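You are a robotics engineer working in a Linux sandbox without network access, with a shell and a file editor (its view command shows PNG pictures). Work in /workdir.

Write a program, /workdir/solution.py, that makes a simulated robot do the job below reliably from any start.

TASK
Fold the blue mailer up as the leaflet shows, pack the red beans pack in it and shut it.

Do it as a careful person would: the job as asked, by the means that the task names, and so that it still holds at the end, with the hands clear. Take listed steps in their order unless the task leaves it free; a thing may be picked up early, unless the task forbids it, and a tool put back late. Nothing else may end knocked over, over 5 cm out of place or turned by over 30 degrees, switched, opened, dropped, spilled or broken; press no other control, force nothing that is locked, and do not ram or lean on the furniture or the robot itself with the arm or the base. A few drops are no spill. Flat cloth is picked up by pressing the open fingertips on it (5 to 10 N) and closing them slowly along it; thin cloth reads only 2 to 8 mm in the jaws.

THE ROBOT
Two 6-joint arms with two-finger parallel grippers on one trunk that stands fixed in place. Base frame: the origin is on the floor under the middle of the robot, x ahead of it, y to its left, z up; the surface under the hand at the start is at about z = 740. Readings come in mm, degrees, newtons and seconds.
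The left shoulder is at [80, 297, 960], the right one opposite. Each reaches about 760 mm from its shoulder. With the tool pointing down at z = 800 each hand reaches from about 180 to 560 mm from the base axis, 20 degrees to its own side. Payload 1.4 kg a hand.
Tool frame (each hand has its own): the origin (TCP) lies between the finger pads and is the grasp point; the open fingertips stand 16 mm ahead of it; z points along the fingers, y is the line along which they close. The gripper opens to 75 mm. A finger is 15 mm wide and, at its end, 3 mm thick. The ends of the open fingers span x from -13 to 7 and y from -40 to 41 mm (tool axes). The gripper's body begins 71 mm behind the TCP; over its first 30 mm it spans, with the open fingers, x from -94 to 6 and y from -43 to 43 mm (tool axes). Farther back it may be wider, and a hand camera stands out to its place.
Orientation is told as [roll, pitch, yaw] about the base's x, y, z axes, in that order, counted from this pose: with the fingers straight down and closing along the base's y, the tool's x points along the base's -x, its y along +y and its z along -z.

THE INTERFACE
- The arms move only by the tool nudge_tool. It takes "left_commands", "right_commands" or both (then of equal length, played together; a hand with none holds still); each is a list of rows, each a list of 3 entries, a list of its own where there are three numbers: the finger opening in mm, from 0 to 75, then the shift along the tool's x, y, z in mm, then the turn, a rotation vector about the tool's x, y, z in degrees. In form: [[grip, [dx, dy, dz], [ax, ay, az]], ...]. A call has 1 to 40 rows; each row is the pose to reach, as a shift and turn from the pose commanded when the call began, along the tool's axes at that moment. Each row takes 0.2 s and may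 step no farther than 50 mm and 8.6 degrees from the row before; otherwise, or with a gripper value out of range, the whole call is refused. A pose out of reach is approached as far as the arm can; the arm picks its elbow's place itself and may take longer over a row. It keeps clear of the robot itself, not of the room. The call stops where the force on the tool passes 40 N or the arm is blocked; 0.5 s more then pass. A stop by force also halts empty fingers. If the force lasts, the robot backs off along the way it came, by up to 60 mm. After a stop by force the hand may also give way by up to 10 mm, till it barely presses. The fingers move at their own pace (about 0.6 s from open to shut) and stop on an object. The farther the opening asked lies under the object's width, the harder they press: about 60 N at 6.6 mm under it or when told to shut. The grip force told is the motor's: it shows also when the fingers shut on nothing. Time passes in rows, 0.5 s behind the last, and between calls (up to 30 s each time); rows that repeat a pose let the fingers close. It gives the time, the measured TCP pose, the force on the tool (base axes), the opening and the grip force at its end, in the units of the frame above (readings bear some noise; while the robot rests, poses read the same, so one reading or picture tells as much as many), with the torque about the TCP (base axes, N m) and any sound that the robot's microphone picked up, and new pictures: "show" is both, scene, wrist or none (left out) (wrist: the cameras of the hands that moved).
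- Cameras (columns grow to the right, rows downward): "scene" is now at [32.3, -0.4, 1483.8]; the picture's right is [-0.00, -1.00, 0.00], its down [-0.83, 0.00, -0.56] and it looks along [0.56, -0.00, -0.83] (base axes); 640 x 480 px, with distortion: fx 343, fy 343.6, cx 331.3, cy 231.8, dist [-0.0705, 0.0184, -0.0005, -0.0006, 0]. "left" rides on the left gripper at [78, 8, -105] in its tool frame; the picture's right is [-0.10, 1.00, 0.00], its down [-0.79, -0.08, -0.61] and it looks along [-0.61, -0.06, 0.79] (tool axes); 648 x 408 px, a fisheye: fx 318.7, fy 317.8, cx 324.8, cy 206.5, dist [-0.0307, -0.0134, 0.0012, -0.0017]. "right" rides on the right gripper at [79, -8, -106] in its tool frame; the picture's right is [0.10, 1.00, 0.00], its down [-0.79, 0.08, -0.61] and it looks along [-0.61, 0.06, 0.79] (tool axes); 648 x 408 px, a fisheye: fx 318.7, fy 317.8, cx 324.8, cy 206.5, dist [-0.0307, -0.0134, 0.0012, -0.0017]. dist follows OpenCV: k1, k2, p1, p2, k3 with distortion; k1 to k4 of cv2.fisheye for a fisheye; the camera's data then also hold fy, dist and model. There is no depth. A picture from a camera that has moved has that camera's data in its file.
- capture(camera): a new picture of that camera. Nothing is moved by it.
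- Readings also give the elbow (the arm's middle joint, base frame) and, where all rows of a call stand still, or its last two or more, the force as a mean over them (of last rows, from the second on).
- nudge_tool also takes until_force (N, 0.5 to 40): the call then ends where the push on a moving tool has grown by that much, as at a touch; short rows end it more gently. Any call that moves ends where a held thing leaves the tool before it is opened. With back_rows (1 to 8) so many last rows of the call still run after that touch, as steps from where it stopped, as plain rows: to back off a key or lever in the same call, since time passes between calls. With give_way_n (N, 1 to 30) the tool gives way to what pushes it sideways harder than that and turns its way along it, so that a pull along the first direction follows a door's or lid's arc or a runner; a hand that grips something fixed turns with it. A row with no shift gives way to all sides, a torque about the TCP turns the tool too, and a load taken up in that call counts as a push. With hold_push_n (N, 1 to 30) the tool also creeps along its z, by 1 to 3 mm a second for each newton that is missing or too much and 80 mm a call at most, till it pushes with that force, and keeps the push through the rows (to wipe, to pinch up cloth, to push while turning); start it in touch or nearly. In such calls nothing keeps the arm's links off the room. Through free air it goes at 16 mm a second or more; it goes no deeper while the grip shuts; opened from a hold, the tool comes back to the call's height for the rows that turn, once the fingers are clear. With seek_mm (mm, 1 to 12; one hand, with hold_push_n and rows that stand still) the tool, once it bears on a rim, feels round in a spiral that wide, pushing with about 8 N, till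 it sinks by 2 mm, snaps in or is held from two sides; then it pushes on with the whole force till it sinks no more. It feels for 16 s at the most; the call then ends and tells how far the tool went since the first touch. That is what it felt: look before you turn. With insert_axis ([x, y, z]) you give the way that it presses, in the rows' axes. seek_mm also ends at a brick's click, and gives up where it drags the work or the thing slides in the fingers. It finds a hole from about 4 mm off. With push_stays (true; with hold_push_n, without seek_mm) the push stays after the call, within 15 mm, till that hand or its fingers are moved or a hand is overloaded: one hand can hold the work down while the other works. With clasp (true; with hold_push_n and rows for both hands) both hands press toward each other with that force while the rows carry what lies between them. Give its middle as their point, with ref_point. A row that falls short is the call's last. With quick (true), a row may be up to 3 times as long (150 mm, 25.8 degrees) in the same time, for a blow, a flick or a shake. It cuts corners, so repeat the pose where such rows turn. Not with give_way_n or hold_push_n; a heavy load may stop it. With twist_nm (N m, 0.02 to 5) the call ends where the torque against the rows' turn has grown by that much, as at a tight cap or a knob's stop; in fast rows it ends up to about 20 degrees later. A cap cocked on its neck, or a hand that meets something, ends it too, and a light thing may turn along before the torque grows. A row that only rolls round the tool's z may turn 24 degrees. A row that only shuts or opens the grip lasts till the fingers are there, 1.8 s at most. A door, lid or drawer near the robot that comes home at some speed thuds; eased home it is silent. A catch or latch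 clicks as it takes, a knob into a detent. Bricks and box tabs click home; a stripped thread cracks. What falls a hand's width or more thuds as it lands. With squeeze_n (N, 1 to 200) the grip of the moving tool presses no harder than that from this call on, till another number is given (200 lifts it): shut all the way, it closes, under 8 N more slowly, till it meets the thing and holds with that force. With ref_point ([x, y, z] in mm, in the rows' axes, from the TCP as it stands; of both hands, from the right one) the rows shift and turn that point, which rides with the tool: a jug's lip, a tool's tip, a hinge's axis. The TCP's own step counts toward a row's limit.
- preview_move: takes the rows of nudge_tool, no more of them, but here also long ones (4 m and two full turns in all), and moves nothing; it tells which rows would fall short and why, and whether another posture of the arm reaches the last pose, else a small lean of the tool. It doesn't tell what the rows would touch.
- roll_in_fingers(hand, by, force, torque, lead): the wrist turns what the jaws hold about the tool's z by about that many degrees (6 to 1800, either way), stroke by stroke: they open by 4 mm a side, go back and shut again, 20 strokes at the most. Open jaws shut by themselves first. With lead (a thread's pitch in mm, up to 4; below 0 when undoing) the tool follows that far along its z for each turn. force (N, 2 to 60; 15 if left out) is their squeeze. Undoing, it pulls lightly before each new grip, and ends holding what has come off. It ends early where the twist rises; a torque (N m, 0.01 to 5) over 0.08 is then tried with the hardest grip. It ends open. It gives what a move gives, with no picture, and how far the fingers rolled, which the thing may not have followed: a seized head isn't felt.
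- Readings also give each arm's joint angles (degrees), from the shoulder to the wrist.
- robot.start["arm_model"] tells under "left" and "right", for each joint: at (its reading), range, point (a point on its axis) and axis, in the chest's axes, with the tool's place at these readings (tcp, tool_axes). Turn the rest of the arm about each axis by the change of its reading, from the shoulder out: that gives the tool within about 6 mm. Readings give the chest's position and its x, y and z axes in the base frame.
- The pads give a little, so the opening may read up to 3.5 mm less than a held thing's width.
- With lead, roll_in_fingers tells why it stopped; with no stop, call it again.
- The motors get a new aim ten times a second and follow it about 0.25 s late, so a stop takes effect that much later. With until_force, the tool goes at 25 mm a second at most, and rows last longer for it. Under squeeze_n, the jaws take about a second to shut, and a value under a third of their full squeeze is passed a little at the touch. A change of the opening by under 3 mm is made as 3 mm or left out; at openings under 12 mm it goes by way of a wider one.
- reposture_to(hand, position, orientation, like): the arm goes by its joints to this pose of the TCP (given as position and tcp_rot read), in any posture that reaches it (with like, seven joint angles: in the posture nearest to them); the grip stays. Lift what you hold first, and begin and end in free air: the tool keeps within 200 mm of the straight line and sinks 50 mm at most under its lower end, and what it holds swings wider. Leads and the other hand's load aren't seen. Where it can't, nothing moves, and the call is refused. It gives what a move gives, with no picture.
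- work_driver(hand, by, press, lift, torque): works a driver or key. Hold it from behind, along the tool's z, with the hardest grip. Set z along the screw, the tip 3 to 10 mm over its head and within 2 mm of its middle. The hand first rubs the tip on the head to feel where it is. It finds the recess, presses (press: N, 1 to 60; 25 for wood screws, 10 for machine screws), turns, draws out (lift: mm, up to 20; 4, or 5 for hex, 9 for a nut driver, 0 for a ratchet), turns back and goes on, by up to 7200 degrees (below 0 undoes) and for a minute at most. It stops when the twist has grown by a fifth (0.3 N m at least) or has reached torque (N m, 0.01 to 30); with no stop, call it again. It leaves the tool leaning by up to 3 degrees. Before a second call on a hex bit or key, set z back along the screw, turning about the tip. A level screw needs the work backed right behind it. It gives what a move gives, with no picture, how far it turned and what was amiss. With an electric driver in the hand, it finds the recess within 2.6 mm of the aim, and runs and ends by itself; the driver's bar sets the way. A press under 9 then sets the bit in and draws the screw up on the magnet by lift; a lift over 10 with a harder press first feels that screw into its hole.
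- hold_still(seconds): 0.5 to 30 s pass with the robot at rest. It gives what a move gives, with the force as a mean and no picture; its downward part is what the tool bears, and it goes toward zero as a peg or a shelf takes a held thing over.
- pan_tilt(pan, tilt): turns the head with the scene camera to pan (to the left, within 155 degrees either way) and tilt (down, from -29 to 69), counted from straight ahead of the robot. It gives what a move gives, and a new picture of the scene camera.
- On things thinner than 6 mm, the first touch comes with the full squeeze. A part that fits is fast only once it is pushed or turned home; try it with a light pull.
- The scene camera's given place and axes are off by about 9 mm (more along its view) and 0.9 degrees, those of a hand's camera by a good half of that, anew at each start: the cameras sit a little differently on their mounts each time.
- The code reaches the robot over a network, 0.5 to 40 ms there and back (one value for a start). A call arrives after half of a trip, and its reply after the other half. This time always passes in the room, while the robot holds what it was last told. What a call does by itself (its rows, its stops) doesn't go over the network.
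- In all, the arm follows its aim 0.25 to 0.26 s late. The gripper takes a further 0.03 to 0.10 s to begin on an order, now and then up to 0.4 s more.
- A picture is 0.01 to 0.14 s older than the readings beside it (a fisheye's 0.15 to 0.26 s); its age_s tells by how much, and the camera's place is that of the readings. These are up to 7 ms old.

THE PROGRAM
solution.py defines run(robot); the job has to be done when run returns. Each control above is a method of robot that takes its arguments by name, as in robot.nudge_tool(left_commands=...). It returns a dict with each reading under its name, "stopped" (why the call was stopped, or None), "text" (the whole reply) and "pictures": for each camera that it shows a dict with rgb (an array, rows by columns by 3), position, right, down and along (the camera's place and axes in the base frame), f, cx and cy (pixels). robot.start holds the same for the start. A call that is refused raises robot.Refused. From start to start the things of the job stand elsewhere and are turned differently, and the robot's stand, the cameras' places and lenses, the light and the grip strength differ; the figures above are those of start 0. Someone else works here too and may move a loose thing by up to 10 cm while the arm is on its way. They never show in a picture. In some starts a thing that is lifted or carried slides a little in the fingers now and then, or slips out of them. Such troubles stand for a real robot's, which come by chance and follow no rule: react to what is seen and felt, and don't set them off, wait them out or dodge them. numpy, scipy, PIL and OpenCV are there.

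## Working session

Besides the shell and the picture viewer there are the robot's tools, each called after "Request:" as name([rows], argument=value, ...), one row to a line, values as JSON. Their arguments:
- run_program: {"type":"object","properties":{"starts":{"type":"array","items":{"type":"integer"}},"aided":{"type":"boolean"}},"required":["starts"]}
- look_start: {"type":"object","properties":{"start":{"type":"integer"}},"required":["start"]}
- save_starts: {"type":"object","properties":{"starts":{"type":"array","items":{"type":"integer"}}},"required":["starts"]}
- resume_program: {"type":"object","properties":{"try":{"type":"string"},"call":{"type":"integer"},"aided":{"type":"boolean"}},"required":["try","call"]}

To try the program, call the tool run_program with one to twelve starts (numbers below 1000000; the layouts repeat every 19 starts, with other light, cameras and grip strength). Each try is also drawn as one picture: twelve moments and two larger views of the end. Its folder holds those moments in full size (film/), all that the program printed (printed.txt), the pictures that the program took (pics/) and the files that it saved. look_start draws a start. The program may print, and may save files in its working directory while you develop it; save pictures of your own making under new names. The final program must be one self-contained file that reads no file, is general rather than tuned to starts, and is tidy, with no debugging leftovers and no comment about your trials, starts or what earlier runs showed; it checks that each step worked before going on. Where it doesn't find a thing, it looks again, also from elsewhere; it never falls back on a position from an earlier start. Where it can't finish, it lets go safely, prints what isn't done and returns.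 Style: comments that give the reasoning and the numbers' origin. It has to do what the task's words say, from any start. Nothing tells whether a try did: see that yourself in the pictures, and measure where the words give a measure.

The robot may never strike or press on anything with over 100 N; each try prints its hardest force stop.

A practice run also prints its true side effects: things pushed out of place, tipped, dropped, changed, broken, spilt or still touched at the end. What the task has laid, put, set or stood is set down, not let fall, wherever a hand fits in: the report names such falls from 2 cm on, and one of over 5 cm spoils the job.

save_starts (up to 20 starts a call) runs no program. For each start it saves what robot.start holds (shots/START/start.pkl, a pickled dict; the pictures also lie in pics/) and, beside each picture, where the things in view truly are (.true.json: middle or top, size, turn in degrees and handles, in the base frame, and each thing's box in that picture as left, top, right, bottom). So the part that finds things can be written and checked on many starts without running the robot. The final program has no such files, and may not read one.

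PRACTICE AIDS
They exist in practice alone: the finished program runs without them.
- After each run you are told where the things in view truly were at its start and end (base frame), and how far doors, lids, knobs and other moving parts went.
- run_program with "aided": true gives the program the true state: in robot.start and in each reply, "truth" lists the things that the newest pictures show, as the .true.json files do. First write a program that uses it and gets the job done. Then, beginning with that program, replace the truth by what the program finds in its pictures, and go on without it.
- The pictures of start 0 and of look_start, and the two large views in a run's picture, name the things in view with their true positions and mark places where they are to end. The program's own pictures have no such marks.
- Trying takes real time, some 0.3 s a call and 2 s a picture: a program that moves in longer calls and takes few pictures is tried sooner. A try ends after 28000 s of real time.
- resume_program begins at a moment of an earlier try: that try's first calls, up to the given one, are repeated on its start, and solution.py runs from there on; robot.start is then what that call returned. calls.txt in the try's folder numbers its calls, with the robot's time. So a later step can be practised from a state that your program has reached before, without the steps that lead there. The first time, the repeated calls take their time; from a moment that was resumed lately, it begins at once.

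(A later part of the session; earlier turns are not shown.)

```bash
cd /workdir/dev && cat src/p4_arms.py src/p5_job.py 2>/dev/null || ls src
```

```text
# ---------------------------------------------------------------------------------------------------------------- arms
# The joints are soft: a hand pushes with a force if it is commanded as far beyond its place as that force bends them.
# So a waypoint is a pose of the fingertips' middle, an opening and the force that the hand is to push with there.

STIFFNESS = np.array([80., 80, 80, 10, 10, 10])  # N m a radian, from how far the joints give under a known push
FRICTION = np.array([.22, .7, .6, .42, .42, .38])  # degrees that each joint stays behind its command, as read
NO_FORCE = np.zeros(3)


class Arm:
    def __init__(self, hand, reading, calibration):
        self.hand, self.calibration = hand, calibration
        self.command = tool_pose(reading, hand)  # what the robot counts its rows from
        self.command_known = True
        self.direction = np.zeros(6)  # the way each joint last moved, which tells how its friction holds it
        self.contact = TIP  # the point of the tool where forces act
        self.way = (self.tips(reading), min(reading[hand + '_opening'], 75.), NO_FORCE)

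    def tips(self, reading):
        """Where the fingertips truly are."""
        return self.calibration.tool(self.hand, ik(self.hand, tool_pose(reading, self.hand))) @ T(p=TIP)

    def joints(self, tips):
        return ik(self.hand, T(p=-self.calibration.shoulders[self.hand]) @ tips @ T(p=-TIP))

    def bent(self, way):
        """The joint commands that make a waypoint's pose and force, but for friction."""
        q = self.joints(way[0])
        bend = np.degrees(torques(self.hand, q, self.contact, way[2]) / STIFFNESS)
        return q - self.calibration.joints[self.hand] + bend

    def margins(self, way):
        """Degrees left to each joint's limits, as commanded and as it comes to stand."""
        q = np.array([self.bent(way), self.joints(way[0])])
        return np.minimum(q - LOWEST, HIGHEST - q).min(0)

    def room(self, way):
        return self.margins(way).min()

    def within_reach(self, way):
        """A waypoint, turned about the fingertips by as little as keeps the joints off their limits."""
        def turned(v):
            return way[0] @ exp6(np.r_[0, 0, 0, v]), *way[1:]

        if self.room(way) >= 2:
            return way
        turn = least_squares(lambda v: np.r_[v / 10, np.minimum(self.margins(turned(v)) - 2, 0)], np.zeros(3)).x
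        if np.linalg.norm(turn) > 15 or self.room(turned(turn)) < 1:
            raise Trouble(f"the {self.hand} hand can't reach")
        return turned(turn)

    def step_to(self, way):
        """The tool pose to command for the next waypoint."""
        self.direction = np.clip(self.direction + (self.joints(way[0]) - self.joints(self.way[0])) / .15, -1, 1)
        self.way = way
        return fk(self.hand, self.bent(way) + FRICTION * self.direction)


def blend(a, b, share):
    return between(a[0], b[0], share), a[1] + (b[1] - a[1]) * share, a[2] + (b[2] - a[2]) * share


def raised(way, height):
    return T(p=(0, 0, height)) @ way[0], way[1], way[2]


def forceless(way):
    return way[0], way[1], NO_FORCE


def opened(way, opening):
    return way[0], opening, way[2]


class Arms:
    """Both arms, moved by waypoints."""

    ROW = np.array([49., 8.4])  # the longest step of a row

    def __init__(self, robot, calibration):
        self.robot, self.reading, self.clicks = robot, robot.start, 0
        self.arm = {hand: Arm(hand, self.reading, calibration) for hand in HANDS}

    def call(self, name, **arguments):
        try:
            reply = getattr(self.robot, name)(**arguments)
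        except self.robot.Refused as refusal:
            raise Trouble(f'{name} was refused: {refusal}')
        self.reading = {**self.reading, 'stopped': None, 'pictures': {}, **reply}
        self.clicks += str(reply.get('heard')).count('click')
        return self.reading

    def shots(self):
        """The pictures that came with the last reply."""
        return [Shot(camera, picture, self.reading) for camera, picture in self.reading['pictures'].items()]

    def capture(self, camera):
        return Shot(camera, self.call('capture', camera=camera)['pictures'][camera], self.reading)

    def wait(self, seconds):
        self.call('hold_still', seconds=seconds)

    def way(self, hand):
        return self.arm[hand].way

    def tips(self, hand):
        return self.arm[hand].tips(self.reading)

    def lag(self, hand):
        """From the fingertips to their waypoint."""
        return (self.way(hand)[0] - self.tips(hand))[:3, 3]

    def opening(self, hand):
        return self.reading[hand + '_opening']

    def jaws(self, hand, opening, squeeze=200):
        """Open or shut a hand where it is, and wait for the fingers. Gives the opening that they come to."""
        self.move({hand: [opened(self.way(hand), opening)]}, rest=2 if squeeze == 200 else 5, squeeze_n=squeeze)
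        return self.opening(hand)

    def resync(self):
        """After a stop the robot counts from a pose that it doesn't tell. Name one anew, in free air."""
        for hand, arm in self.arm.items():
            if not arm.command_known:
                turn = Rotation.from_matrix(arm.command[:3, :3] @ DOWN).as_euler('xyz', degrees=True)
                self.call('reposture_to', hand=hand, position=arm.command[:3, 3].tolist(), orientation=turn.tolist())
                arm.command_known = True

    def move(self, ways, step=35., rest=0, carrying=False, **options):
        """Take the hands through their lists of waypoints, in step, and stay for rest rows at the last ones."""
        longest = max(map(len, ways.values()))
        ways = {hand: [self.way(hand)] + w + w[-1:] * (longest - len(w)) for hand, w in ways.items()}
        path = []
        for i in range(longest):
            # At most step mm, 7 degrees and 4 N a row, so that the soft joints keep up.
            count = int(max(max(*gap(w[i][0], w[i + 1][0]) / (step, 7), np.linalg.norm(w[i + 1][2] - w[i][2]) / 4)
                            for w in ways.values())) + 1
            path += [{hand: self.arm[hand].within_reach(blend(w[i], w[i + 1], k / count)) for hand, w in ways.items()}
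                     for k in range(1, count + 1)]
        rows = [{hand: (self.arm[hand].step_to(way), way[1]) for hand, way in point.items()} for point in path]
        try:
            self.play(rows + rows[-1:] * rest, carrying, options)
        except Trouble:
            for hand, arm in self.arm.items():  # go on from where the hands are; jaws that grip stay shut
                arm.way = (self.tips(hand), self.opening(hand) * (self.reading[hand + '_finger_force'] < 3), NO_FORCE)
            raise

    def play(self, rows, carrying, options):
        """Send rows, each a tool pose and an opening by hand, in as few calls as will do."""
        for _ in range(20):
            path = [{hand: (self.arm[hand].command, None) for hand in rows[0]}]
            for row in rows:
                last = path[-1]
                count = int(max((gap(last[hand][0], row[hand][0]) / self.ROW).max() for hand in row)) + 1
                path += [{hand: (between(last[hand][0], pose, k / count), opening)
                          for hand, (pose, opening) in row.items()} for k in range(1, count + 1)]
            rows = path[41:]
            why = self.send(path[:41], {k: v for k, v in options.items() if k != 'show' or not rows})
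            if why:
                held = {hand: (arm.command, arm.way[1]) for hand, arm in self.arm.items()}
                for hand, arm in self.arm.items():
                    arm.command, arm.command_known = tool_pose(self.reading, hand), False
                if carrying or 'left the tool' not in why:
                    raise Trouble(why)
                # Card that gives way between the jaws counts as lost. Go on; the steps check their grips themselves.
                rows = [{**held, **row} for row in path[max(int(re.search(r'row (\d+)', why)[1]), 1):]]
            if not rows:
                return
        raise Trouble('the move is stopped again and again')

    def send(self, path, options):
        """One call, for the rows that follow the present commands in path. Gives why it was stopped, if it was."""
        for hand, (start, _) in path[0].items():
            steps = [log6(inv(start) @ row[hand][0]) for row in path[1:]]
            options[hand + '_commands'] = [[min(float(row[hand][1]), 75.), v[:3].tolist(), v[3:].tolist()]
                                           for row, v in zip(path[1:], steps)]
        reply = self.call('nudge_tool', **options)
        for hand, (pose, _) in path[-1].items():
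            self.arm[hand].command = pose
        short = re.search(r'\(row (\d+): [^)]*short by ([\d.]+)', reply['text'])
        if short and not reply['stopped']:  # that row was the last, and the commands stay about as far as it got
            for hand in path[0]:
                asked, before = (path[int(short[1]) - k][hand][0] for k in (0, 1))
                self.arm[hand].command = between(asked, before, min(float(short[2]) / (gap(asked, before)[0] + .1), 1))
                self.arm[hand].command_known = False
            raise Trouble('a row fell short')
        return reply['stopped']


# ------------------------------------------------------------------------------------------------------------- the job

MIRROR = np.diag([1., -1, 1, 1])
# Where the work is done: between the beam in front of the robot and the limit of its wrists, to about 10 mm.
FLAT_PLACE, BOX_PLACE = lying(332, 54, 0), lying(379, 55, 0)


def posture(p, turn=0, lean=(0, 0)):
    """A left hand's fingertips at p. At turn 0 the jaws close along y and the camera is toward the robot; at 90 they
    close along x and the camera is outward. lean tips the hand's top toward +x and +y."""
    return T(Rotation.from_rotvec((-lean[1], lean[0], 0), degrees=True).as_matrix() @ rz(-turn) @ DOWN, p)


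def waypoint(frame, hand, p, turn=0, lean=(0, 0), opening=0, pad=0, force=NO_FORCE, on=EYE):
    """A waypoint from a hand's own coordinates in a frame. With pad 1 or -1, p is the tip of the finger that is
    outward or inward at turn 0. on places the posture within the frame."""
    M = on @ posture(p, turn, lean) @ T(p=(0, -pad * opening / 2, 0))
    return (frame @ (M if hand == 'left' else MIRROR @ M @ MIRROR), opening,
            frame[:3, :3] @ (np.array(force, float) * (1, SIDE[hand], 1)))


def pressing(way, newtons, above):
    """Come down on a waypoint from above and press there."""
    return [raised(way, z) for z in (above, 15, 6)] + [(way[0], way[1], np.array([0, 0, -f])) for f in (2, newtons)]


# Beside the mailer and clear of it, with the hand's camera on it; then two other points of view, farther out.
HOMES = [((-25, 190, 155), 75, (-12, 10), 75), ((-45, 225, 195), 55, (-18, 18), 75), ((5, 240, 185), 95, (-10, 22), 75)]


class Job:
    """The robot, and what is known of the mailer: its frame and the angles of its creases."""

    def __init__(self, robot):
        self.calibration = Calibration()
        self.arms = Arms(robot, self.calibration)
        self.move = self.arms.move
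        self.frame, self.fold = EYE, dict.fromkeys(CREASES, 0.)
        self.way_back = {hand: [] for hand in HANDS}  # how a hand that holds the mailer down came there

    def at(self, hand, *posture_, **details):
        return waypoint(self.frame, hand, *posture_, **details)

    def own(self, hand, force):
        return self.at(hand, NO_FORCE, force=force)[2]

    def check_arrival(self, hand, slack, complaint):
        """Fingertips that are far from their waypoint have slipped off the card, or are held up by it."""
        if np.linalg.norm(self.arms.lag(hand)) > slack:
            raise Trouble(complaint)

    def hold(self, hand, *posture_, newtons, above):
        return pressing(self.at(hand, *posture_), newtons, above)

    def press_down(self, hand, ways, newtons):
        """Take a hand along waypoints and press at the last one."""
        self.move({hand: ways[:-1] + [(*ways[-1][:2], np.array([0, 0, -f])) for f in (2, newtons)]})
        self.way_back[hand] = ways[::-1]

    def withdraw(self, *hands, **options):
        """Take hands off the mailer and to their places beside it."""
        ways = {hand: self.way_back[hand] or self.lift_off(hand, 100 * self.arms.way(hand)[2].any()) for hand in hands}
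        self.move({hand: ways[hand] + self.home(hand) for hand in hands}, **options)
        self.way_back.update({hand: [] for hand in hands})

    def lift_off(self, hand, distance=100):
        """Stop pushing and draw back along the fingers, through the room that they take up already."""
        pose, opening, _ = self.arms.way(hand)
        ways = [(pose @ T(p=(0, 0, -share * distance)), opening, NO_FORCE) for share in (1, .7, .4, 0)]
        return [ways[-1], next((way for way in ways if self.arms.arm[hand].room(way) > 3), ways[-1])]

    def home(self, hand, view=0):
        x, y, _ = place_of(self.frame)
        return [waypoint(lying(np.clip(x, 320, 400), np.clip(y, 0, 110), 0), hand, *HOMES[view])]

    def aside(self, hand):
        """High up, and out of the head camera's way."""
        return [waypoint(lying(0, 0, 0), hand, (270, 420, 210), 0, (0, 0), 75)]


# ------------------------------------------------------------------------------- getting to know the arms and the blank

# Postures like those of the work, from which a hand's camera sees the blank. The first ones keep well above the table,
# since the hands may then be some centimetres off.
FIRST_VIEWS = [((-50, 170, 140), 45, (-15, 15), 75), ((-40, 130, 120), 0, (10, 15), 75),
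               ((10, 220, 120), 0, (5, 38), 75), ((40, 170, 120), 90, (0, 10), 75)]
CLOSE_VIEWS = [((-40, 150, 50), -15, (0, 25), 75), ((-10, 220, 50), 10, (-15, 5), 50),
               ((-20, 130, 70), 90, (-15, 30), 25), ((70, 130, 90), 110, (5, 0), 25)]


def scan(job):
    """Find the flat blank with the head camera, the hands out of its way."""
    calibration = job.calibration
    job.move({hand: job.aside(hand) for hand in HANDS})
    for pan, tilt in ((8, 62), (35, 55), (-20, 55), (8, 40)):
        job.arms.call('pan_tilt', pan=pan, tilt=tilt)
        shot, = job.arms.shots()
        rough = find_blank(shot, calibration.camera(shot))
        if rough is not None:
            calibration.places.append(place_of(rough))
            if calibration.add(shot):
                job.frame = calibration.blank()
                return
            calibration.places.pop()
    raise Trouble("the flat mailer isn't to be seen")


def survey(job, views):
    """Look at the blank from several postures of both hands, which tells how the arms and cameras truly stand."""
    calibration = job.calibration
    for _ in range(3):
        earlier = len(calibration.sightings)
        x, y, _ = place_of(job.frame)
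        for view in views:
            # A blank that lies far out is seen from as near as the hands come with ease.
            centres = {hand: lying(np.clip(x, 310, 360), s * np.clip(s * y, -140, 90), 0) for hand, s in SIDE.items()}
            job.move({hand: [waypoint(centres[hand], hand, *view)] for hand in HANDS}, rest=2, show='wrist')
            for shot in job.arms.shots():
                calibration.add(shot)
        before, later = calibration.blank(), len(calibration.sightings)
        job.move({hand: job.lift_off(hand, 40) for hand in HANDS})
        scan(job)
        if (gap(before, job.frame) < (3, 1)).all() and later - earlier >= len(views):
            return
        del calibration.sightings[earlier:later]  # the blank was moved meanwhile
        calibration.solve()
        job.frame = calibration.blank()
    raise Trouble("the hands' cameras don't find the mailer")


# Where a hand may press, and how it leans: one of these is in its reach all the way and clear of the robot's beam.
SLIDE_SPOTS = [(20, 130, 0, 10), (20, 130, -10, 20), (20, 200, -10, 20), (20, 200, -15, 35), (20, 200, -20, 45),
               (85, 125, 0, 10), (85, 125, -10, 25), (85, 125, -15, 40), (175, 120, -10, 25), (175, 120, -20, 40)]


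def slide(job, target):
    """Press two fingertips on the flat blank and draw it toward a place."""
    move = place_of(target) - place_of(job.frame)
    move[2] = np.clip((move[2] + 180) % 360 - 180, -40, 40)
    end = lying(*(place_of(job.frame) + move))
    ways = {}
    for hand in HANDS:
        options = []
        for x, y, *lean in SLIDE_SPOTS:
            start, goal = (app(frame, (x, SIDE[hand] * y, CARD)) for frame in (job.frame, end))
            first = waypoint(T(p=start), hand, NO_FORCE, 45, lean)
            # The fingers hold the card (friction 0.65) better than the table does (0.35, which the pull has to make up for).
            pull = 9 * (.45 * (goal - start) / max(np.linalg.norm(goal - start), 8) - (0, 0, 1))
            option = [(first[0], 0, pull), (T(p=goal - start) @ first[0], 0, pull)]
            least = min(map(job.arms.arm[hand].room, option + [raised(forceless(first), 80)]))
            options.append((min(least, 12, (start[0] - 270) / 2), option))
        ways[hand] = max(options, key=lambda o: o[0])[1]
    job.move({hand: [raised(forceless(w[0]), 80)] for hand, w in ways.items()})
    job.move({hand: pressing(forceless(w[0]), 9, 30) for hand, w in ways.items()})
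    job.move(ways, step=14, rest=1)
    for _ in range(2):
        lags = {hand: job.arms.lag(hand) - job.arms.way(hand)[0][:3, 3] + ways[hand][1][0][:3, 3] for hand in HANDS}
        if max(np.linalg.norm(lag[:2]) for lag in lags.values()) > 4:
            job.move({hand: [(T(p=lag * (1, 1, 0)) @ job.arms.way(hand)[0], 0, ways[hand][1][2])]
                      for hand, lag in lags.items()}, rest=1)
    job.move({hand: [(job.arms.way(hand)[0], 0, w[1][2] * k) for k in (.6, .3, 0)] + job.lift_off(hand, 80)[1:]
              for hand, w in ways.items()})


def bring_blank(job):
    for _ in range(6):
        if (abs(place_of(inv(FLAT_PLACE) @ job.frame)) < (8, 14, 4)).all():
            return
        slide(job, FLAT_PLACE)
        scan(job)
    raise Trouble("the flat mailer doesn't slide to where both hands reach it")


# ------------------------------------------------------------------------------------------------------------ the pack

GRIP_HEIGHT = 16.  # of the fingertips over the pack's bottom: high enough for the fingers to clear the mailer's walls
PACK_WEIGHT = np.array([0, 0, 2.5])  # 8 oz, by its label


def see_pack(job):
    """Find the pack on the table: with the head camera, else from above with the right hand's."""
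    job.move({hand: job.aside(hand) for hand in HANDS})
    for spot in (None, (300, 150), (380, 280), (260, 330), (300, 0)):
        if spot:
            job.move({'right': [waypoint(lying(0, 0, 0), 'right', (*spot, 230), 0, (0, 10), 75)]}, rest=2)
        shot = job.arms.capture('right' if spot else 'scene')
        found = find_pack(shot, job.calibration.camera(shot))
        if found:
            return found
    raise Trouble("the pack isn't to be seen")


def choose_grip(job, pack, goals, upright):
    """How the right hand takes the pack so that it can also set it down at one of the goals: the pose of the
    fingertips in the pack's frame, and that goal. upright is the weight given to keeping the hand so."""
    arm, options = job.arms.arm['right'], []
    for turn in (0, 180):
        for along in range(-40, 41, 8):
            for across in (0, -6, 6):  # the pads bear a little slant
                grip = posture((np.sign(along) * max(abs(along) - 16, 0) / 2, 0, GRIP_HEIGHT), turn, (along, across))
                for goal in goals:
                    least = min(arm.room((T(p=(0, 0, z)) @ frame @ grip, 0, NO_FORCE))
                                for frame, z in ((pack, 0), (pack, 70), (goal, 0), (goal, 80)))
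                    options.append((min(least, 10) - abs(along) * (.08 + upright) - abs(across) / 2, grip, goal))
    return max(options, key=lambda o: o[0])[1:]


def take_pack(job, pack, size, goals, upright):
    """Grip the pack across its width, after a look from close above. Gives the grip, the goal and the pack's pose."""
    for _ in range(4):
        grip, goal = choose_grip(job, pack, goals, upright)
        way = (pack @ grip, 75, NO_FORCE)
        job.move({'right': [raised(way, 70)]}, rest=2, show='wrist')
        shot, = job.arms.shots()
        before, (pack, size) = pack, find_pack(shot, job.calibration.camera(shot)) or see_pack(job)
        if (pack[:3, 0] @ before[:3, 0]) < 0:
            pack = pack @ T(rz(180))
        if (gap(before, pack) < (10, 6)).all() and np.linalg.norm(job.arms.tips('right')[:2, 3] - way[0][:2, 3]) < 15:
            break
    way = (pack @ grip, 75, NO_FORCE)
    # The pack may have been moved since. A halt just under its top shows gently whether a finger has landed on it.
    job.move({'right': [raised(way, 40), raised(way, size[2] - GRIP_HEIGHT - 10)]}, rest=1)
    if job.arms.lag('right')[2] > -5:
        job.move({'right': [way]}, rest=1)
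        if abs(job.arms.jaws('right', 0, 12) - size[1] + 1) < 4:  # a light carton: a few times its weight, no more
            return grip, goal, pack
    raise Trouble('the fingers missed the pack')


def park_pack(job):
    """Set the pack down behind the right flap's place: clear of the blank and the hands, and easy to take again."""
    goals = [lying(510, -220, turn) for turn in (0, 180)]
    for _ in range(6):
        pack, size = see_pack(job)
        job.arms.resync()
        if any((gap(pack, goal) < (25, 15)).all() for goal in goals):
            return
        try:
            grip, goal, pack = take_pack(job, pack, size, goals, 0)
            # Carried just off the table, so that it can't fall far if it slips.
            carried = [(T(p=(0, 0, 9)) @ frame @ grip, 0, PACK_WEIGHT) for frame in (pack, goal)]
            job.move({'right': carried + [(goal @ grip, 0, NO_FORCE)]}, step=25, rest=1, carrying=True)
            job.arms.jaws('right', 75)
            job.move({'right': [raised(job.arms.way('right'), 80)]})
        except Trouble as trouble:
            print('Mishap:', trouble)
            let_go(job)
    raise Trouble("the pack can't be put out of the way")


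def load_pack(job):
    """Carry the pack over the side wall and set it down on the mailer's floor."""
    goals = [job.frame @ T(rz(turn), (-3, 0, CARD)) for turn in (90, -90)]
    grip, goal, pack = take_pack(job, *see_pack(job), goals, .25)
    width = job.arms.opening('right')

    def over(frame, height, x=0, y=0):
        return T(p=job.frame[:3, :3] @ (x, y, height)) @ frame @ grip, 0, PACK_WEIGHT

    def held():
        return abs(job.arms.opening('right') - width) < 4

    # Just off the table till it is beside the mailer, well in front of the lid's wing, and turned only there.
    unturned = T(pack[:3, :3], goal[:3, 3])
    path = [(pack @ grip, 0, NO_FORCE), over(pack, 10), over(unturned, 8, 10, -262), over(unturned, 8, -35, -218),
            over(goal, 8, -30, -205), over(goal, 84, -20, -195), over(goal, 84, -15, -110), over(goal, 82, -5),
            over(goal, 32), over(goal, 4), (goal @ grip, 0, -PACK_WEIGHT / 2)]
    try:
        for leg, step in ((path[1:5], 30), (path[5:8], 35), (path[8:], 20)):
            job.move({'right': leg}, step=step, rest=1, carrying=True)
            if not held():
                raise Trouble('the pack slipped out of the fingers')
        if job.arms.lag('right')[2] < -22:  # more than it may have slid down in the fingers
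            raise Trouble('the pack rests on a wall')
    except Trouble:
        if held():  # take it back to the table, by the way that it came
            here = np.argmin([gap(way[0], job.arms.tips('right'))[0] for way in path])
            job.move({'right': path[here::-1]}, step=25, rest=1, carrying=True)
        raise
    job.arms.jaws('right', width + 8)
    job.move({'right': [(over(goal, z, x)[0], width + 8, NO_FORCE) for z, x in ((42, 0), (82, -7))]})


def pack_inside(job):
    """Whether the head camera shows the pack's red and white top between the mailer's walls."""
    shot, cell = job.arms.capture('scene'), 2.
    xs, ys = np.arange(-WALL_X, WALL_X, cell), np.arange(-WING_Y, WING_Y, cell)
    warm = (shot.blueness < .07) & (shot.red > 60)
    seen = shot.from_above(warm, inv(job.frame) @ job.calibration.camera(shot), CARD + PACK[2], xs, ys)
    top = np.array([(-1, -1), (-1, 1), (1, 1), (1, -1)]) * PACK[:2] / 2
    (_, column, _), share = match_shape(seen, [top], range(75, 106, 5), cell)
    return share > .55 and abs(ys[column]) < WING_Y - PACK[0] / 2 + 8  # farther out, it would lean on a side wall


def prepare(job):
    """Get to know the arms, and bring the blank to where both hands reach all of it."""
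    scan(job)
    survey(job, FIRST_VIEWS)
    park_pack(job)
    bring_blank(job)
    survey(job, CLOSE_VIEWS)
```

```bash
cd /workdir/dev && cat src/p9_steps.py src/p7_sides.py
```

```text
# ----------------------------------------------------------------------------------------- the steps and their checks

def look(job, expected=None, hands=HANDS):
    """Take hands off the mailer and find its place and creases anew. expected gives the angles that a step should have
    left. Where the pictures fit no such state, look from elsewhere and take no crease for granted."""
    folds = [{**job.fold, 'floor': 0, **expected}, job.fold] if expected else [job.fold]
    loose, view = list(expected or ()), 0
    job.withdraw(*hands, rest=2, show='both')
    for _ in range(5):
        shots = sorted(job.arms.shots(), key=lambda shot: shot.camera in HANDS)
        views = [(shot, job.calibration.camera(shot)) for shot in shots]
        frame, fold = fit_mailer(views, job.frame, folds, loose)
        if doubt(views, frame, fold) < .3:
            moved, job.frame, job.fold, folds = gap(job.frame, frame), frame, fold, [fold]
            if (moved < (40, 15)).all():  # else the hands weren't where they see it best
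                return job.arms.resync() if hands == HANDS else None
        else:
            loose, view = CREASES, (view + 1) % len(HOMES)
        job.move({hand: job.home(hand, view) for hand in hands}, rest=2, show='both')
    raise Trouble("the mailer isn't seen in any state that it may be in")


def let_go(job):
    """After a mishap: free what the jaws hold and draw the hands back, last the one that holds it down."""
    for hand in sorted(HANDS, key=lambda hand: len(job.way_back[hand])):
        job.arms.arm[hand].contact, width = TIP, job.arms.opening(hand)
        if 1 < width < 70:
            with suppress(Trouble):
                job.arms.jaws(hand, 26 if width < 6 else 60 if width < 45 else 75)  # a hooked flap springs wide
        way_back, job.way_back[hand] = job.way_back[hand], []
        try:
            job.move({hand: way_back or job.lift_off(hand)})
        except Trouble:  # that way is barred; ahead and upward there is room
            pose, opening, _ = job.arms.way(hand)
            job.move({hand: [(T(p=(20, 0, 90)) @ pose, opening, NO_FORCE)]})


def attempt(job, action, expected=None):
    try:
        action()
    except Trouble as trouble:
        print('Mishap:', trouble)
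        let_go(job)
    look(job, expected)


# Where the mailer has to stand for the hands to reach: a place, and how far off it may be in x, y and yaw.
FLAT_ZONE, BOX_ZONE, LID_ZONE = (FLAT_PLACE, (11, 20, 7)), (BOX_PLACE, (8, 15, 5)), (lying(372, 55, 0), (22, 25, 10))


def centre(job, place, slack):
    for _ in range(5):
        if (abs(place_of(inv(place) @ job.frame)) < slack).all():
            return
        attempt(job, partial(shift if job.fold['front'] > 45 else slide, job, place))
    raise Trouble("the mailer can't be drawn to where the hands reach it")


def achieve(job, aim, zone, action, expected, short, check=lambda: True):
    """Repeat a step till the pictures show its creases at most short of their expected angles, and the check holds."""
    for tries_left in (3, 2, 1, 0, -1):
        if all(job.fold[name] > angle - short for name, angle in expected.items()) and check():
            return
        if tries_left < 0:
            raise Trouble(f'it failed to {aim}')
        centre(job, *zone)
        attempt(job, action, expected)


def raise_walls(job):
    if job.fold['front'] < 45:
        tilt_floor(job)
        fold_front(job)
        behind_lid(job, 22)  # the lid outweighs the floor, so it needs a prop before the front wall is let go
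        release_front(job)
        look(job, {'front': 65, 'back': 22, 'left inner': 40}, ['left'])
        hold_flap(job)
    else:
        hold_flap(job)
        look(job, {'floor': 0, 'back': job.fold['back'] + job.fold['floor']}, ['right'])
        if job.fold['back'] < 80:
            behind_lid(job, job.fold['back'])
    if job.fold['back'] < 80:
        overbend_back(job)
    if job.fold['front'] < 80:
        overbend_front(job)


def right_walls(job, hand, least):
    if job.fold['back'] < least:
        right_back_wall(job, hand)
    if job.fold['front'] < least:
        right_front_wall(job, hand)


def fold_ears(job, hand):
    hold_floor(job, OTHER[hand], 18)
    right_walls(job, hand, 76)
    if job.fold[hand + ' back ear'] < 75:
        fold_back_ear(job, hand)
    if job.fold[hand + ' front ear'] < 75:
        fold_front_ear(job, hand)


def hook_flap(job, hand):
    hold_floor(job, OTHER[hand], 18)
    roll_flap(job, hand, max(job.fold[hand + ' inner'] - 6, 12))
    right_walls(job, hand, 86)


def square_walls(job, hand):
    hold_floor(job, OTHER[hand], 18)
    right_walls(job, hand, 86)


def close_side(job, hand):
    hold_floor(job, OTHER[hand], 25)
    if job.fold[hand + ' top'] < 45:
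        job.arms.clicks = 0
        right_walls(job, hand, 81)
        stand_flap(job, hand)
    else:  # it is in, but its tabs aren't
        job.move({hand: [astride_side(job, hand, (54, 150), (100, 125), NO_FORCE, -16, -19)]})
    lock_flap(job, hand)


# The steps, in the leaflet's order. The expected angles are those that the creases spring back to.

def lock_side(job, hand):
    achieve(job, f'lock the {hand} side', BOX_ZONE, partial(close_side, job, hand),
            {hand + ' outer': 90, hand + ' top': 79, hand + ' inner': 100}, 6, lambda: job.arms.clicks >= 2)


def fold_up(job):
    prepare(job)
    look(job)
    for hand in ('right', 'left'):
        achieve(job, f'curl the {hand} flap', FLAT_ZONE, partial(curl, job, hand), {hand + ' inner': 11}, 5)
    achieve(job, 'raise the front and back walls', FLAT_ZONE, partial(raise_walls, job),
            {'floor': 0, 'front': 87, 'back': 87}, 9)
    for hand in HANDS:
        achieve(job, f'fold the {hand} ears in', BOX_ZONE, partial(fold_ears, job, hand),
                {hand + ' back ear': 89, hand + ' front ear': 89}, 16)
    for hand in HANDS:
        achieve(job, f'bend the {hand} flap to a hook', BOX_ZONE, partial(hook_flap, job, hand),
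                {hand + ' inner': 98}, 11)
        achieve(job, 'set the walls upright', BOX_ZONE, partial(square_walls, job, hand), {'front': 87, 'back': 87}, 5)
        lock_side(job, hand)
    lock_side(job, 'left')  # in case the work on the other side has sprung it


def pack_beans(job):
    achieve(job, 'bend the lid back', LID_ZONE, partial(open_lid, job), {'lid': -12}, 30, lambda: lid_angle(job) < -4)
    achieve(job, 'put the pack in', LID_ZONE, partial(load_pack, job), {}, 0, partial(pack_inside, job))


def shut(job):
    for hand in HANDS:
        achieve(job, f'fold the {hand} wing', LID_ZONE, partial(fold_wing, job, hand), {'lid': -4, hand + ' wing': 92}, 14)
    achieve(job, 'fold the tuck flap', LID_ZONE, partial(fold_tuck, job), {'lid': 0, 'tuck': 52}, 14)
    achieve(job, 'shut the lid', LID_ZONE, partial(shut_lid, job), {'lid': 91, 'tuck': 88}, 30, lambda: job.fold['lid'] > 80)
    if min(job.fold[hand + ' top'] for hand in HANDS) < 45:
        raise Trouble('a side has sprung open')


def run(robot):
    job = Job(robot)
    parts = [(fold_up, 'folding the mailer up'), (pack_beans, 'packing the beans'), (shut, 'shutting the mailer')]
    try:
        while parts:
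            parts[0][0](job)
            parts.pop(0)
        print('The mailer is folded, packed and shut.')
    except Trouble as trouble:
        print(f'Stopped because {trouble}. Not done:', ', '.join(name for _, name in parts))
        with suppress(Trouble):
            let_go(job)
# --------------------------------------------------------------------------------------------- the ears and the sides

def by_ear(side, angle, reach, out, z):
    """A point beside an ear of an upright wall, and the direction that folds it in."""
    c, s = cs(angle)
    normal = np.array([side * c, s, 0])
    return np.array([side * WALL_X, EAR_Y, z]) + reach * np.array([-side * s, c, 0]) + out * normal, -normal


def path_at(table, angle):
    """The row of a table (first column: an angle) for an angle, interpolated."""
    return [lerp(angle, np.array(table)[:, 0], column) for column in np.array(table).T[1:]]


# How a fingertip takes an ear round. It climbs while the ear swings to the middle and comes down again beyond it,
# which keeps the wall upright; else the ear's lower edge would jam on the flap.
#             angle reach out   z  turn    lean   force
EAR_PATH = {
    BACK: [(-20, 36, 7, 18, 5, 0, 53, 0), (0, 36, 7, 19, 5, -2, 51, 1.3), (20, 36, 7, 20, -3, -9, 46, 2.6),
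           (40, 37, 7, 23, -10, -25, 42, 1.9), (55, 38, 7, 26, -8, -38, 39, 1.4), (65, 40, 7, 28, 10, -46, 34, 1.2),
           (75, 41, 7, 30, 45, -45, 30, 1), (85, 40, 7, 31, 80, -34, 35, 1), (95, 38, 6, 32, 90, -26, 36, .9),
           (125, 34, 5, 24, 90, -24, 34, .8), (160, 34, 3, 14, 90, -25, 30, .8)],
    FRONT: [(-20, 41, 4, 14, 90, -18, 16, 0), (0, 41, 4, 14, 90, -18, 16, 0), (15, 42, 6, 16, 90, -18, 22, 2.2),
            (30, 42, 9, 23, 90, -15, 31, 1.5), (45, 41, 9, 29, 90, -12, 37, 1), (60, 39, 9, 34, 90, -8, 40, 1),
            (90, 35, 8, 38, 90, -3, 40, .8), (120, 33, 10, 28, 90, 0, 36, .8), (140, 32, 9, 21, 90, 3, 36, .8),
            (162, 30, 7, 14, 90, 5, 36, .8)]}


def ear_pusher(job, hand, side, angle, effort=1., highest=99):
    reach, out, z, turn, *lean, newtons = path_at(EAR_PATH[side], angle)
    p, inward = by_ear(side, angle, reach, out, min(z, highest))
    return job.at(hand, p, turn, lean, force=effort * newtons * inward)


def lid_overhang(job):
    """By how many degrees the lid leans in over the floor, as far as the hands can make room for that."""
    return np.clip(lid_angle(job), 0, 4)


def hold_floor(job, hand, newtons):
    """Press on the floor between the walls. So turned, the hand clears them, the lid and the other hand's work."""
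    way = job.at(hand, (-16 + 1.3 * lid_overhang(job), 50, 5), 90, (-7 - 1.2 * lid_overhang(job), 24))
    job.press_down(hand, [job.at(hand, (-10, 115, 120), 85, (-15, 32)), job.at(hand, (-9, 56, 60), 90, (-14, 32)),
                          *(raised(way, z) for z in (16, 7, 3, 0))], newtons)


def fold_back_ear(job, hand):
    # Overbending the walls has splayed the ears by up to 20 degrees, so the finger begins well behind them.
    job.move({hand: [job.at(hand, (25, 195, 110), 10, (-5, 35)), job.at(hand, (92, 185, 70), 5, (0, 53)),
                     job.at(hand, (94, 155, 38), 5, (0, 53)), ear_pusher(job, hand, BACK, -50)]})
    job.move({hand: [ear_pusher(job, hand, BACK, a)
                     for a in (-30, -15, 0, 10, 20, 40, 55, 65, 75, 85, 95, 110, 125, 140, 160)]})
    job.arms.wait(3)
    job.move({hand: [ear_pusher(job, hand, BACK, a, effort, 16) for a, effort in ((140, .6), (125, .3), (110, 0), (95, 0))]
              + [job.at(hand, (18, 130, 25), 90, (-18, 36)), job.at(hand, (-15, 150, 70), 90, (-10, 28))]})


def fold_front_ear(job, hand):
    job.move({hand: [raised(ear_pusher(job, hand, FRONT, -34), 54)]
              + [ear_pusher(job, hand, FRONT, a)
                 for a in (-34, -15, 0, 8, 15, 22, 30, 45, 60, 75, 90, 105, 120, 140, 152, 162)]})
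    job.arms.wait(4)
    job.move({hand: [ear_pusher(job, hand, FRONT, a, effort, 16) for a, effort in ((140, .6), (120, .3), (100, 0), (80, 0))]
              + [job.at(hand, (-20, 140, 90), 90, (-5, 30))]})


def right_back_wall(job, hand):
    """Folding an ear drags its wall open a little; a touch brings it back upright."""
    def way(angle, newtons):
        return job.at(hand, by_wall(BACK, angle, 115, 78, 7), 0, (6, 45), force=wall_force(BACK, angle, newtons))

    job.move({hand: [job.at(hand, (60, 215, 130), 0, (0, 40)), job.at(hand, (125, 170, 110), 0, (2, 45)),
                     way(62, 0), way(72, 0), way(82, .6), way(92, 1.2)]}, rest=2)
    job.move({hand: [way(85, .5), way(75, 0), way(62, 0), job.at(hand, (120, 175, 110), 0, (2, 45)),
                     job.at(hand, (20, 200, 120), 20, (0, 35))]})


def right_front_wall(job, hand):
    def way(angle, newtons):
        return job.at(hand, by_wall(FRONT, angle, 50, 80, 5), 90, (-8, 30), force=wall_force(FRONT, angle, newtons))

    above = job.at(hand, (-75, 120, 100), 90, (-8, 28))
    job.move({hand: [above, way(62, 0), way(78, 0), way(85, 1), way(93, 2)]}, rest=2)
    job.move({hand: [way(85, .5), way(75, 0), way(62, 0), above, job.at(hand, (-40, 200, 110), 30, (-8, 25))]})


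def roll_flap(job, hand, start):
    """Roll the curled end of a flap right over onto the rest, so that it keeps a hook of about 100 degrees.
    While the end rises the finger overhangs it and presses it toward its crease, or the flap's root would yield."""
    def way(angle, effort=1.):
        lean, z = lerp(angle, (15, 45, 75, 105, 135), (28, 14, 2, 2, 24)), MID + angle / 60
        if angle < 106:
            p = on_flap(-20, 170, angle, 61.5, z) - lerp(angle, (10, 20, 45, 105), (11, 15, 14, 21)) * slant(lean - 18)
        else:
            p = on_flap(-20, 167, angle, lerp(angle, (105, 150), (41, 44)), z) - flap_force(angle, 0, 3.5)
        force = flap_force(angle, lerp(angle, (10, 20, 45, 75, 105, 130), (0, 3, 3, 2, 1, 0)),
                           lerp(angle, (10, 25, 75, 120, 165, 178), (0, 2.5, 2.8, 2, 1.5, 6)))
        return job.at(hand, p, 0, (lerp(angle, (25, 90), (-5, -17)), lean), force=effort * force)

    beside = (T(p=job.own(hand, (0, 12, 0))) @ way(start - 2)[0], 0, NO_FORCE)
    job.move({hand: [raised(beside, 60 if start > 30 else 20)]}, rest=2)
    job.move({hand: [beside] + [way(a) for a in (12, 20, 27, 36, 46, 56, 66, 76, 90, 105) if a >= start]})
    job.move({hand: [way(a) for a in (120, 135, 150, 165, 178)]}, rest=12)
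    job.move({hand: [way(165, .8), way(145, .5), way(125, .2), way(110, 0), job.at(hand, (-15, 175, 55), 0, (-12, 15)),
                     job.at(hand, (-10, 195, 80), 0, (-5, 20)), job.at(hand, (-10, 210, 110), 0, (-5, 25))]})


def stand_flap(job, hand, length=70.5):
    """Stand the hooked flap up: lift its nose by friction, get a pad under it and push it upright."""
    def nose(angle, force, out=0, z=0):
        opening = max(lerp(angle, (2, 28), (40, 66)), lerp(z, (7, 45), (40, 68)))  # the hook stays between the fingers
        x = lerp(z, (20, 45), (-34 - 2.3 * lid_overhang(job), -50))  # well in front of the wing as it comes down
        return job.at(hand, on_flap(x, OUTER_Y, angle, length + out, z + .5), -8,
                      (lerp(angle, (5, 30), (-9, -17)), lerp(angle, (5, 35), (16, 26))), opening, 1, force)

    def lift(angle):
        return flap_force(angle, 6, lerp(angle, (0, 18, 35), (0, 3.3, 2)))

    def under(angle, out=0):
        lean = lerp(angle, (45, 88), (45, 25))
        if angle < 45:
            p = on_flap(-16, OUTER_Y, angle, length + out) - 12 * slant(lean)
        else:
            p = on_flap(-16, OUTER_Y, angle, lerp(angle, (45, 88), (58, 53)), MID) - flap_force(angle, 0, MID)
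        force = flap_force(angle, lerp(angle, (10, 20, 45), (0, .7, 0)), lerp(angle, (10, 20), (0, 1.3)))
        return job.at(hand, NO_FORCE, 0, (-19, 0), lerp(angle, (10, 25), (70, 73)), 1, force, T(rx(-lean), p))

    start = np.clip(job.fold[hand + ' outer'] - 8, 11, 40)
    if job.fold[hand + ' outer'] < 15:
        job.move({hand: [nose(0, NO_FORCE, 22, z) for z in (100, 80, 45)] + [nose(0, NO_FORCE, 12, 20)]})
        # The tip has to be down on the table, and then against the nose, before it lifts: each is a move of its own.
        job.move({hand: [nose(0, NO_FORCE, 9, 7)] + [nose(0, (0, 0, -f), 7, .9) for f in (1, 3)]}, step=9, rest=1)
        job.move({hand: [nose(0, force, 0, .9) for force in ((0, -1, -3), (0, -6, -4))]}, rest=1)
        job.move({hand: [nose(0, (0, -6, -1), 0, .9)] + [nose(a, lift(a)) for a in (2, 5, 10, 15, 20, 27, 34)]},
                 step=9, rest=2)
        job.check_arrival(hand, 11, "the fingertip slipped off the flap's nose")
        job.move({hand: [nose(25, lift(25) / 2), nose(16, NO_FORCE, 3), nose(12, NO_FORCE, 12)]})
    else:  # it stands off the table already
        job.move({hand: [raised(forceless(under(start, 14)), 70)]})
    job.move({hand: [forceless(under(start, 12)), under(start)]
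              + [under(a) for a in (18, 26, 35, 45, 55, 66, 77, 88) if a > start]})
    job.check_arrival(hand, 15, "the flap doesn't come upright")


def astride_side(job, hand, inner, outer, force, x=20, lean=-41):
    """The jaws over a side wall, with the tips of the inner and the outer finger at these (y, z)."""
    (y, z), (dy, dz) = np.add(inner, outer) / 2, np.subtract(outer, inner)
    return job.at(hand, NO_FORCE, 0, (lean, 0), np.hypot(dy, dz), 0, force,
                  T(rx(np.degrees(np.arctan2(dz, dy))), (x, y, z)))


def on_ridge(job, hand, z, opening, newtons, out=0):
    """The jaws round a side wall. The hand leans far back, so that its palm reaches the ridge."""
    return job.at(hand, (20, EAR_Y + out, z), 0, (-41, 0), opening, 0, (.2 * newtons, 0, -newtons))


def press_ridge(job, hand):
    """Press on a side wall with the palm, harder and harder, till both tabs click into the floor's slots."""
    arms, way = job.arms, partial(on_ridge, job, hand)
    arms.arm[hand].contact = PALM
    # The tabs meet the slots when the wall is as thick as its three layers and their play.
    for opening in (10.1, 10.3, 9.7, 10.3, 9.4, 10.1):
        job.move({hand: [way(21, 18, 1)]}, rest=1)
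        arms.jaws(hand, opening)
        for newtons in range(4, 33, 4):
            if arms.clicks < 2 and arms.opening(hand) > 3 * CARD + .1:  # jaws that overshoot clamp the layers together
                job.move({hand: [way(13, opening, newtons)]}, rest=2)
        if arms.clicks >= 2:
            break
        job.move({hand: [way(21, opening, 1)]})
    if arms.clicks >= 2:
        job.move({hand: [way(12, opening, 1), way(17, opening, -1)]})  # else the opening fingers drag the ridge
    arms.arm[hand].contact = TIP


def lock_flap(job, hand):
    """Close the jaws round the hooked flap, which takes its end down inside the ears, and press it home."""
    arms, way = job.arms, partial(on_ridge, job, hand)
    closing = [astride_side(job, hand, *row) for row in (
        ((54, 80), (100, 55), (0, -1, 0), -16, -19), ((54, 82), (100, 54), (1, -1, 0), -4, -33),
        ((54, 82), (100, 54), (1, -1, 0)), ((56, 62), (100, 46), (0, -.5, -.5)), ((60, 50), (100, 39), (0, 0, -1)),
        ((66, 38), (100, 32), (0, 0, -1.5)), ((72, 27), (100, 25), (0, -.5, -1.5)))]
    job.move({hand: closing[:3]}, rest=1)
    job.move({hand: closing[3:]}, step=7, rest=1)
    job.move({hand: [way(22, 18, 1, -4)]}, rest=1)
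    if arms.opening(hand) < 24 and np.linalg.norm(arms.lag(hand)) < 18:  # else the flap's end has jammed on its way
        job.withdraw(OTHER[hand])  # the closing jaws centre the wall between them, so the mailer must be free to follow
        press_ridge(job, hand)
    if arms.clicks >= 2:
        arms.jaws(hand, 26)
        job.move({hand: [way(30, 30, 0), job.at(hand, (5, 95, 80), 0, (-35, 0), 30),
                         job.at(hand, (-20, 160, 120), 10, (-25, 10), 30)]})
    else:  # the wall springs open in the jaws; they have to give it room, or they would lift the mailer by it
        arms.jaws(hand, 30)
        job.move({hand: [forceless(w) for w in closing[::-1]]}, step=7, rest=1)
        job.move({hand: [job.at(hand, (-16, 115, 70), 0, (-19, 35), 75), job.at(hand, (-20, 160, 120), 10, (-20, 25), 75)]})
```

```bash
cd /workdir && ls runs | tail -14; cut -c1-260 runs/086_start217/trace.txt | tail -30; cat runs/086_start217/calls.txt | tail -12 | cut -c1-250
```

```text
085_start222
085_start223
086_start214
086_start217
086_start218
086_start219
086_start224
086_start225
086_start226
086_start227
086_start228
086_start229
086_start230
086_start231
1 2 scan:990<prepare  l(270 420 950) e(-0 0 0) F(-3 -3 -2) g75.0 r(269 420 950) e(-1 -0 -0) F(4 1 2) g75.0 | M(355 300 741)18 t0 P(558 -67 758)-8 t0  
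2 3 scan:992<prepare pan_  |  
3 6 survey:1013<prepare  l(-58 -15 140) e(-0 -0 -0) F(1 0 2) g75.0 r(-147 291 142) e(1 0 2) F(-3 2 1) g75.0 |  
4 9 survey:1013<prepare  l(-60 -56 120) e(0 -0 -0) F(-2 -0 0) g75.0 r(-125 256 120) e(1 1 0) F(-4 1 -0) g75.0 |  
5 12 survey:1013<prepare  l(15 16 120) e(-0 2 -0) F(-5 -1 -1) g75.0 r(-107 358 118) e(-1 2 -2) F(4 -1 -0) g75.0 |  
6 16 survey:1013<prepare  l(27 -42 119) e(-1 0 -1) F(3 -2 0) g75.0 r(-65 320 118) e(-2 2 -2) F(-1 -0 -1) g75.0 |  
7 18 survey:1017<prepare  l(30 -35 159) e(0 1 -0) F(-1 -1 -2) g75.0 r(-65 324 159) e(-0 -1 -1) F(-3 1 -2) g75.0 |  
8 22 scan:990<survey  l(-44 148 212) e(-1 -1 2) F(-2 -0 -3) g75.0 r(-305 649 208) e(1 0 -2) F(-1 -1 -2) g75.0 |  
9 22 scan:992<survey pan_  |  
10 24 see_pack:1078<park_pack  l(-43 141 212) e(-1 -1 2) F(-0 -1 -2) g75.0 r(-307 656 208) e(1 1 -2) F(-2 -2 -2) g75.0 |  
11 24 see_pack:1082<park_pack capt  |  
12 28 take_pack:1109<park_pack  r(79 411 87) e(1 2 1) F(-7 2 -1) g75.0 |  
13 29 take_pack:1118<park_pack  r(74 410 26) e(-0 1 0) F(1 0 1) g75.0 |  
14 30 take_pack:1120<park_pack  r(71 410 16) e(-3 1 -0) F(-1 -1 1) g75.0 |  
15 33 jaws:825<take_pack  r(71 409 13) e(-3 1 -3) F(-4 1 2) g55.8 | P(558 -71 758)-9 t0  
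16 35 park_pack:1138<prepare  r(-30 538 11) e(-9 -2 -5) F(-1 -1 2) g55.2 | P(503 -220 758)-1 t0  
17 38 jaws:825<park_pack  r(-30 537 11) e(-9 -3 -5) F(-0 0 0) g75.0 |  
18 39 park_pack:1140<prepare  r(-21 541 94) e(-1 1 -2) F(-1 1 -3) g75.0 |  
19 41 see_pack:1078<park_pack  l(-42 141 213) e(-0 0 3) F(1 0 -1) g75.0 r(-308 656 209) e(-1 0 -1) F(-1 -2 -3) g75.0 |  
20 41 see_pack:1082<park_pack capt  |  
21 45 slide:1049<bring_blank  l(19 129 83) e(-1 -1 -0) F(-1 0 -0) g0.0 r(18 202 84) e(-2 2 1) F(-10 5 -1) g0.0 |  
22 47 slide:1050<bring_blank  l(17 129 2) e(-3 -1 -1) F(1 2 11) g0.0 r(17 201 5) e(-3 1 3) F(3 -2 12) g0.0 | M(355 300 742)18 t0  
23 51 slide:1051<bring_blank  l(-17 -16 2) e(22 92 -1) F(1 -2 1) g0.0 r(-80 337 3) e(63 -85 -0) F(-1 1 2) g0.0 | M(345 183 742)10 t0   STOP stopped in row 17 (right hand): the force on the tool passed its limit at 40 N (the readin
MISHAP stopped in row 17 (right hand): the force on the tool passed its limit at 40 N (the readings are from after the stop); the commanded pose is now the measured one
24 52 let_go:1788<let_go  l(-10 1 98) e(2 3 -3) F(-3 0 -2) g0.0 |  
25 54 let_go:1788<let_go  r(-113 367 89) e(-5 3 -5) F(3 -1 -1) g0.0 |  
14 30.0 s nudge_tool
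15 32.9 s nudge_tool
16 35.4 s nudge_tool
17 37.6 s nudge_tool
18 38.7 s nudge_tool
19 41.2 s nudge_tool
20 41.3 s capture
21 45.3 s nudge_tool
22 47.2 s nudge_tool
23 51.0 s nudge_tool
24 52.5 s nudge_tool
25 53.9 s nudge_tool
```

```bash
cd /workdir && ls runs/086_start217 runs/086_start217/film runs/086_start217/pics | head -70; cat runs/086_start217/printed.txt | tail -5 | cut -c1-400; cat dev/tr.sh; sed -n 1,80p dev/mk2.py
```

```text
runs/086_start217:
calls.txt
film
film.png
log.pkl
pics
printed.txt
solution.py
trace.txt

runs/086_start217/film:
00_0s.png
01_3s.png
02_9s.png
03_21s.png
04_22s.png
05_24s.png
06_29s.png
07_35s.png
08_41s.png
09_47s.png
10_53s.png
11_54s.png

runs/086_start217/pics:
000_left.json
000_left.png
000_right.json
000_right.png
000_scene.json
000_scene.png
002_scene.json
002_scene.png
003_left.json
003_left.png
003_right.json
003_right.png
004_left.json
004_left.png
004_right.json
004_right.png
006_left.json
006_left.png
006_right.json
006_right.png
007_left.json
007_left.png
007_right.json
007_right.png
012_scene.json
012_scene.png
014_scene.json
014_scene.png
015_right.json
015_right.png
026_scene.json
026_scene.png
Stopped because stopped in row 17 (right hand): the force on the tool passed its limit at 40 N (the readings are from after the stop); the commanded pose is now the measured one. Not done: folding the mailer up, packing the beans, shutting the mailer
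real 51
#!/bin/sh
# tr.sh run start from-pattern [to-pattern]
sed -n "/$3/,/${4:-NOTHING}/p" /workdir/runs/$(printf %03d $1)_start$2/trace.txt | grep -v "survey\|see_pack\|scan\|go_home\|^LOOK" | sed 's/<[a-z_]*//; s/ g0\.[0-9]//g; s/:[0-9]* / /; s/  */ /g; s/STOP stopped in//' | cut -c1-${W:-150}
import sys, pickle, glob
# mk2.py exp.py [run call]
res = None
if len(sys.argv) > 2:
    L = pickle.load(open(glob.glob('/workdir/runs/%03d_start%s/log.pkl' % (int(sys.argv[2].split('_')[0]), sys.argv[2].split('_')[1]))[0], 'rb')); d = [x for x in L if x['n'] == int(sys.argv[3])][-1]
    res = pickle.dumps((d['n'], d['state']))
src = ''.join(open(f).read() for f in sorted(glob.glob('/workdir/dev/src/p[0-9]*.py')))
if sys.argv[1] != 'final': src += '_run = globals().get("run")\n' + open('/workdir/dev/hooks.py').read() + open('/workdir/dev/' + sys.argv[1]).read() + '\nRESUME = %r\n' % res
compile(src, 's', 'exec'); open('/workdir/solution.py', 'w').write(src)
```

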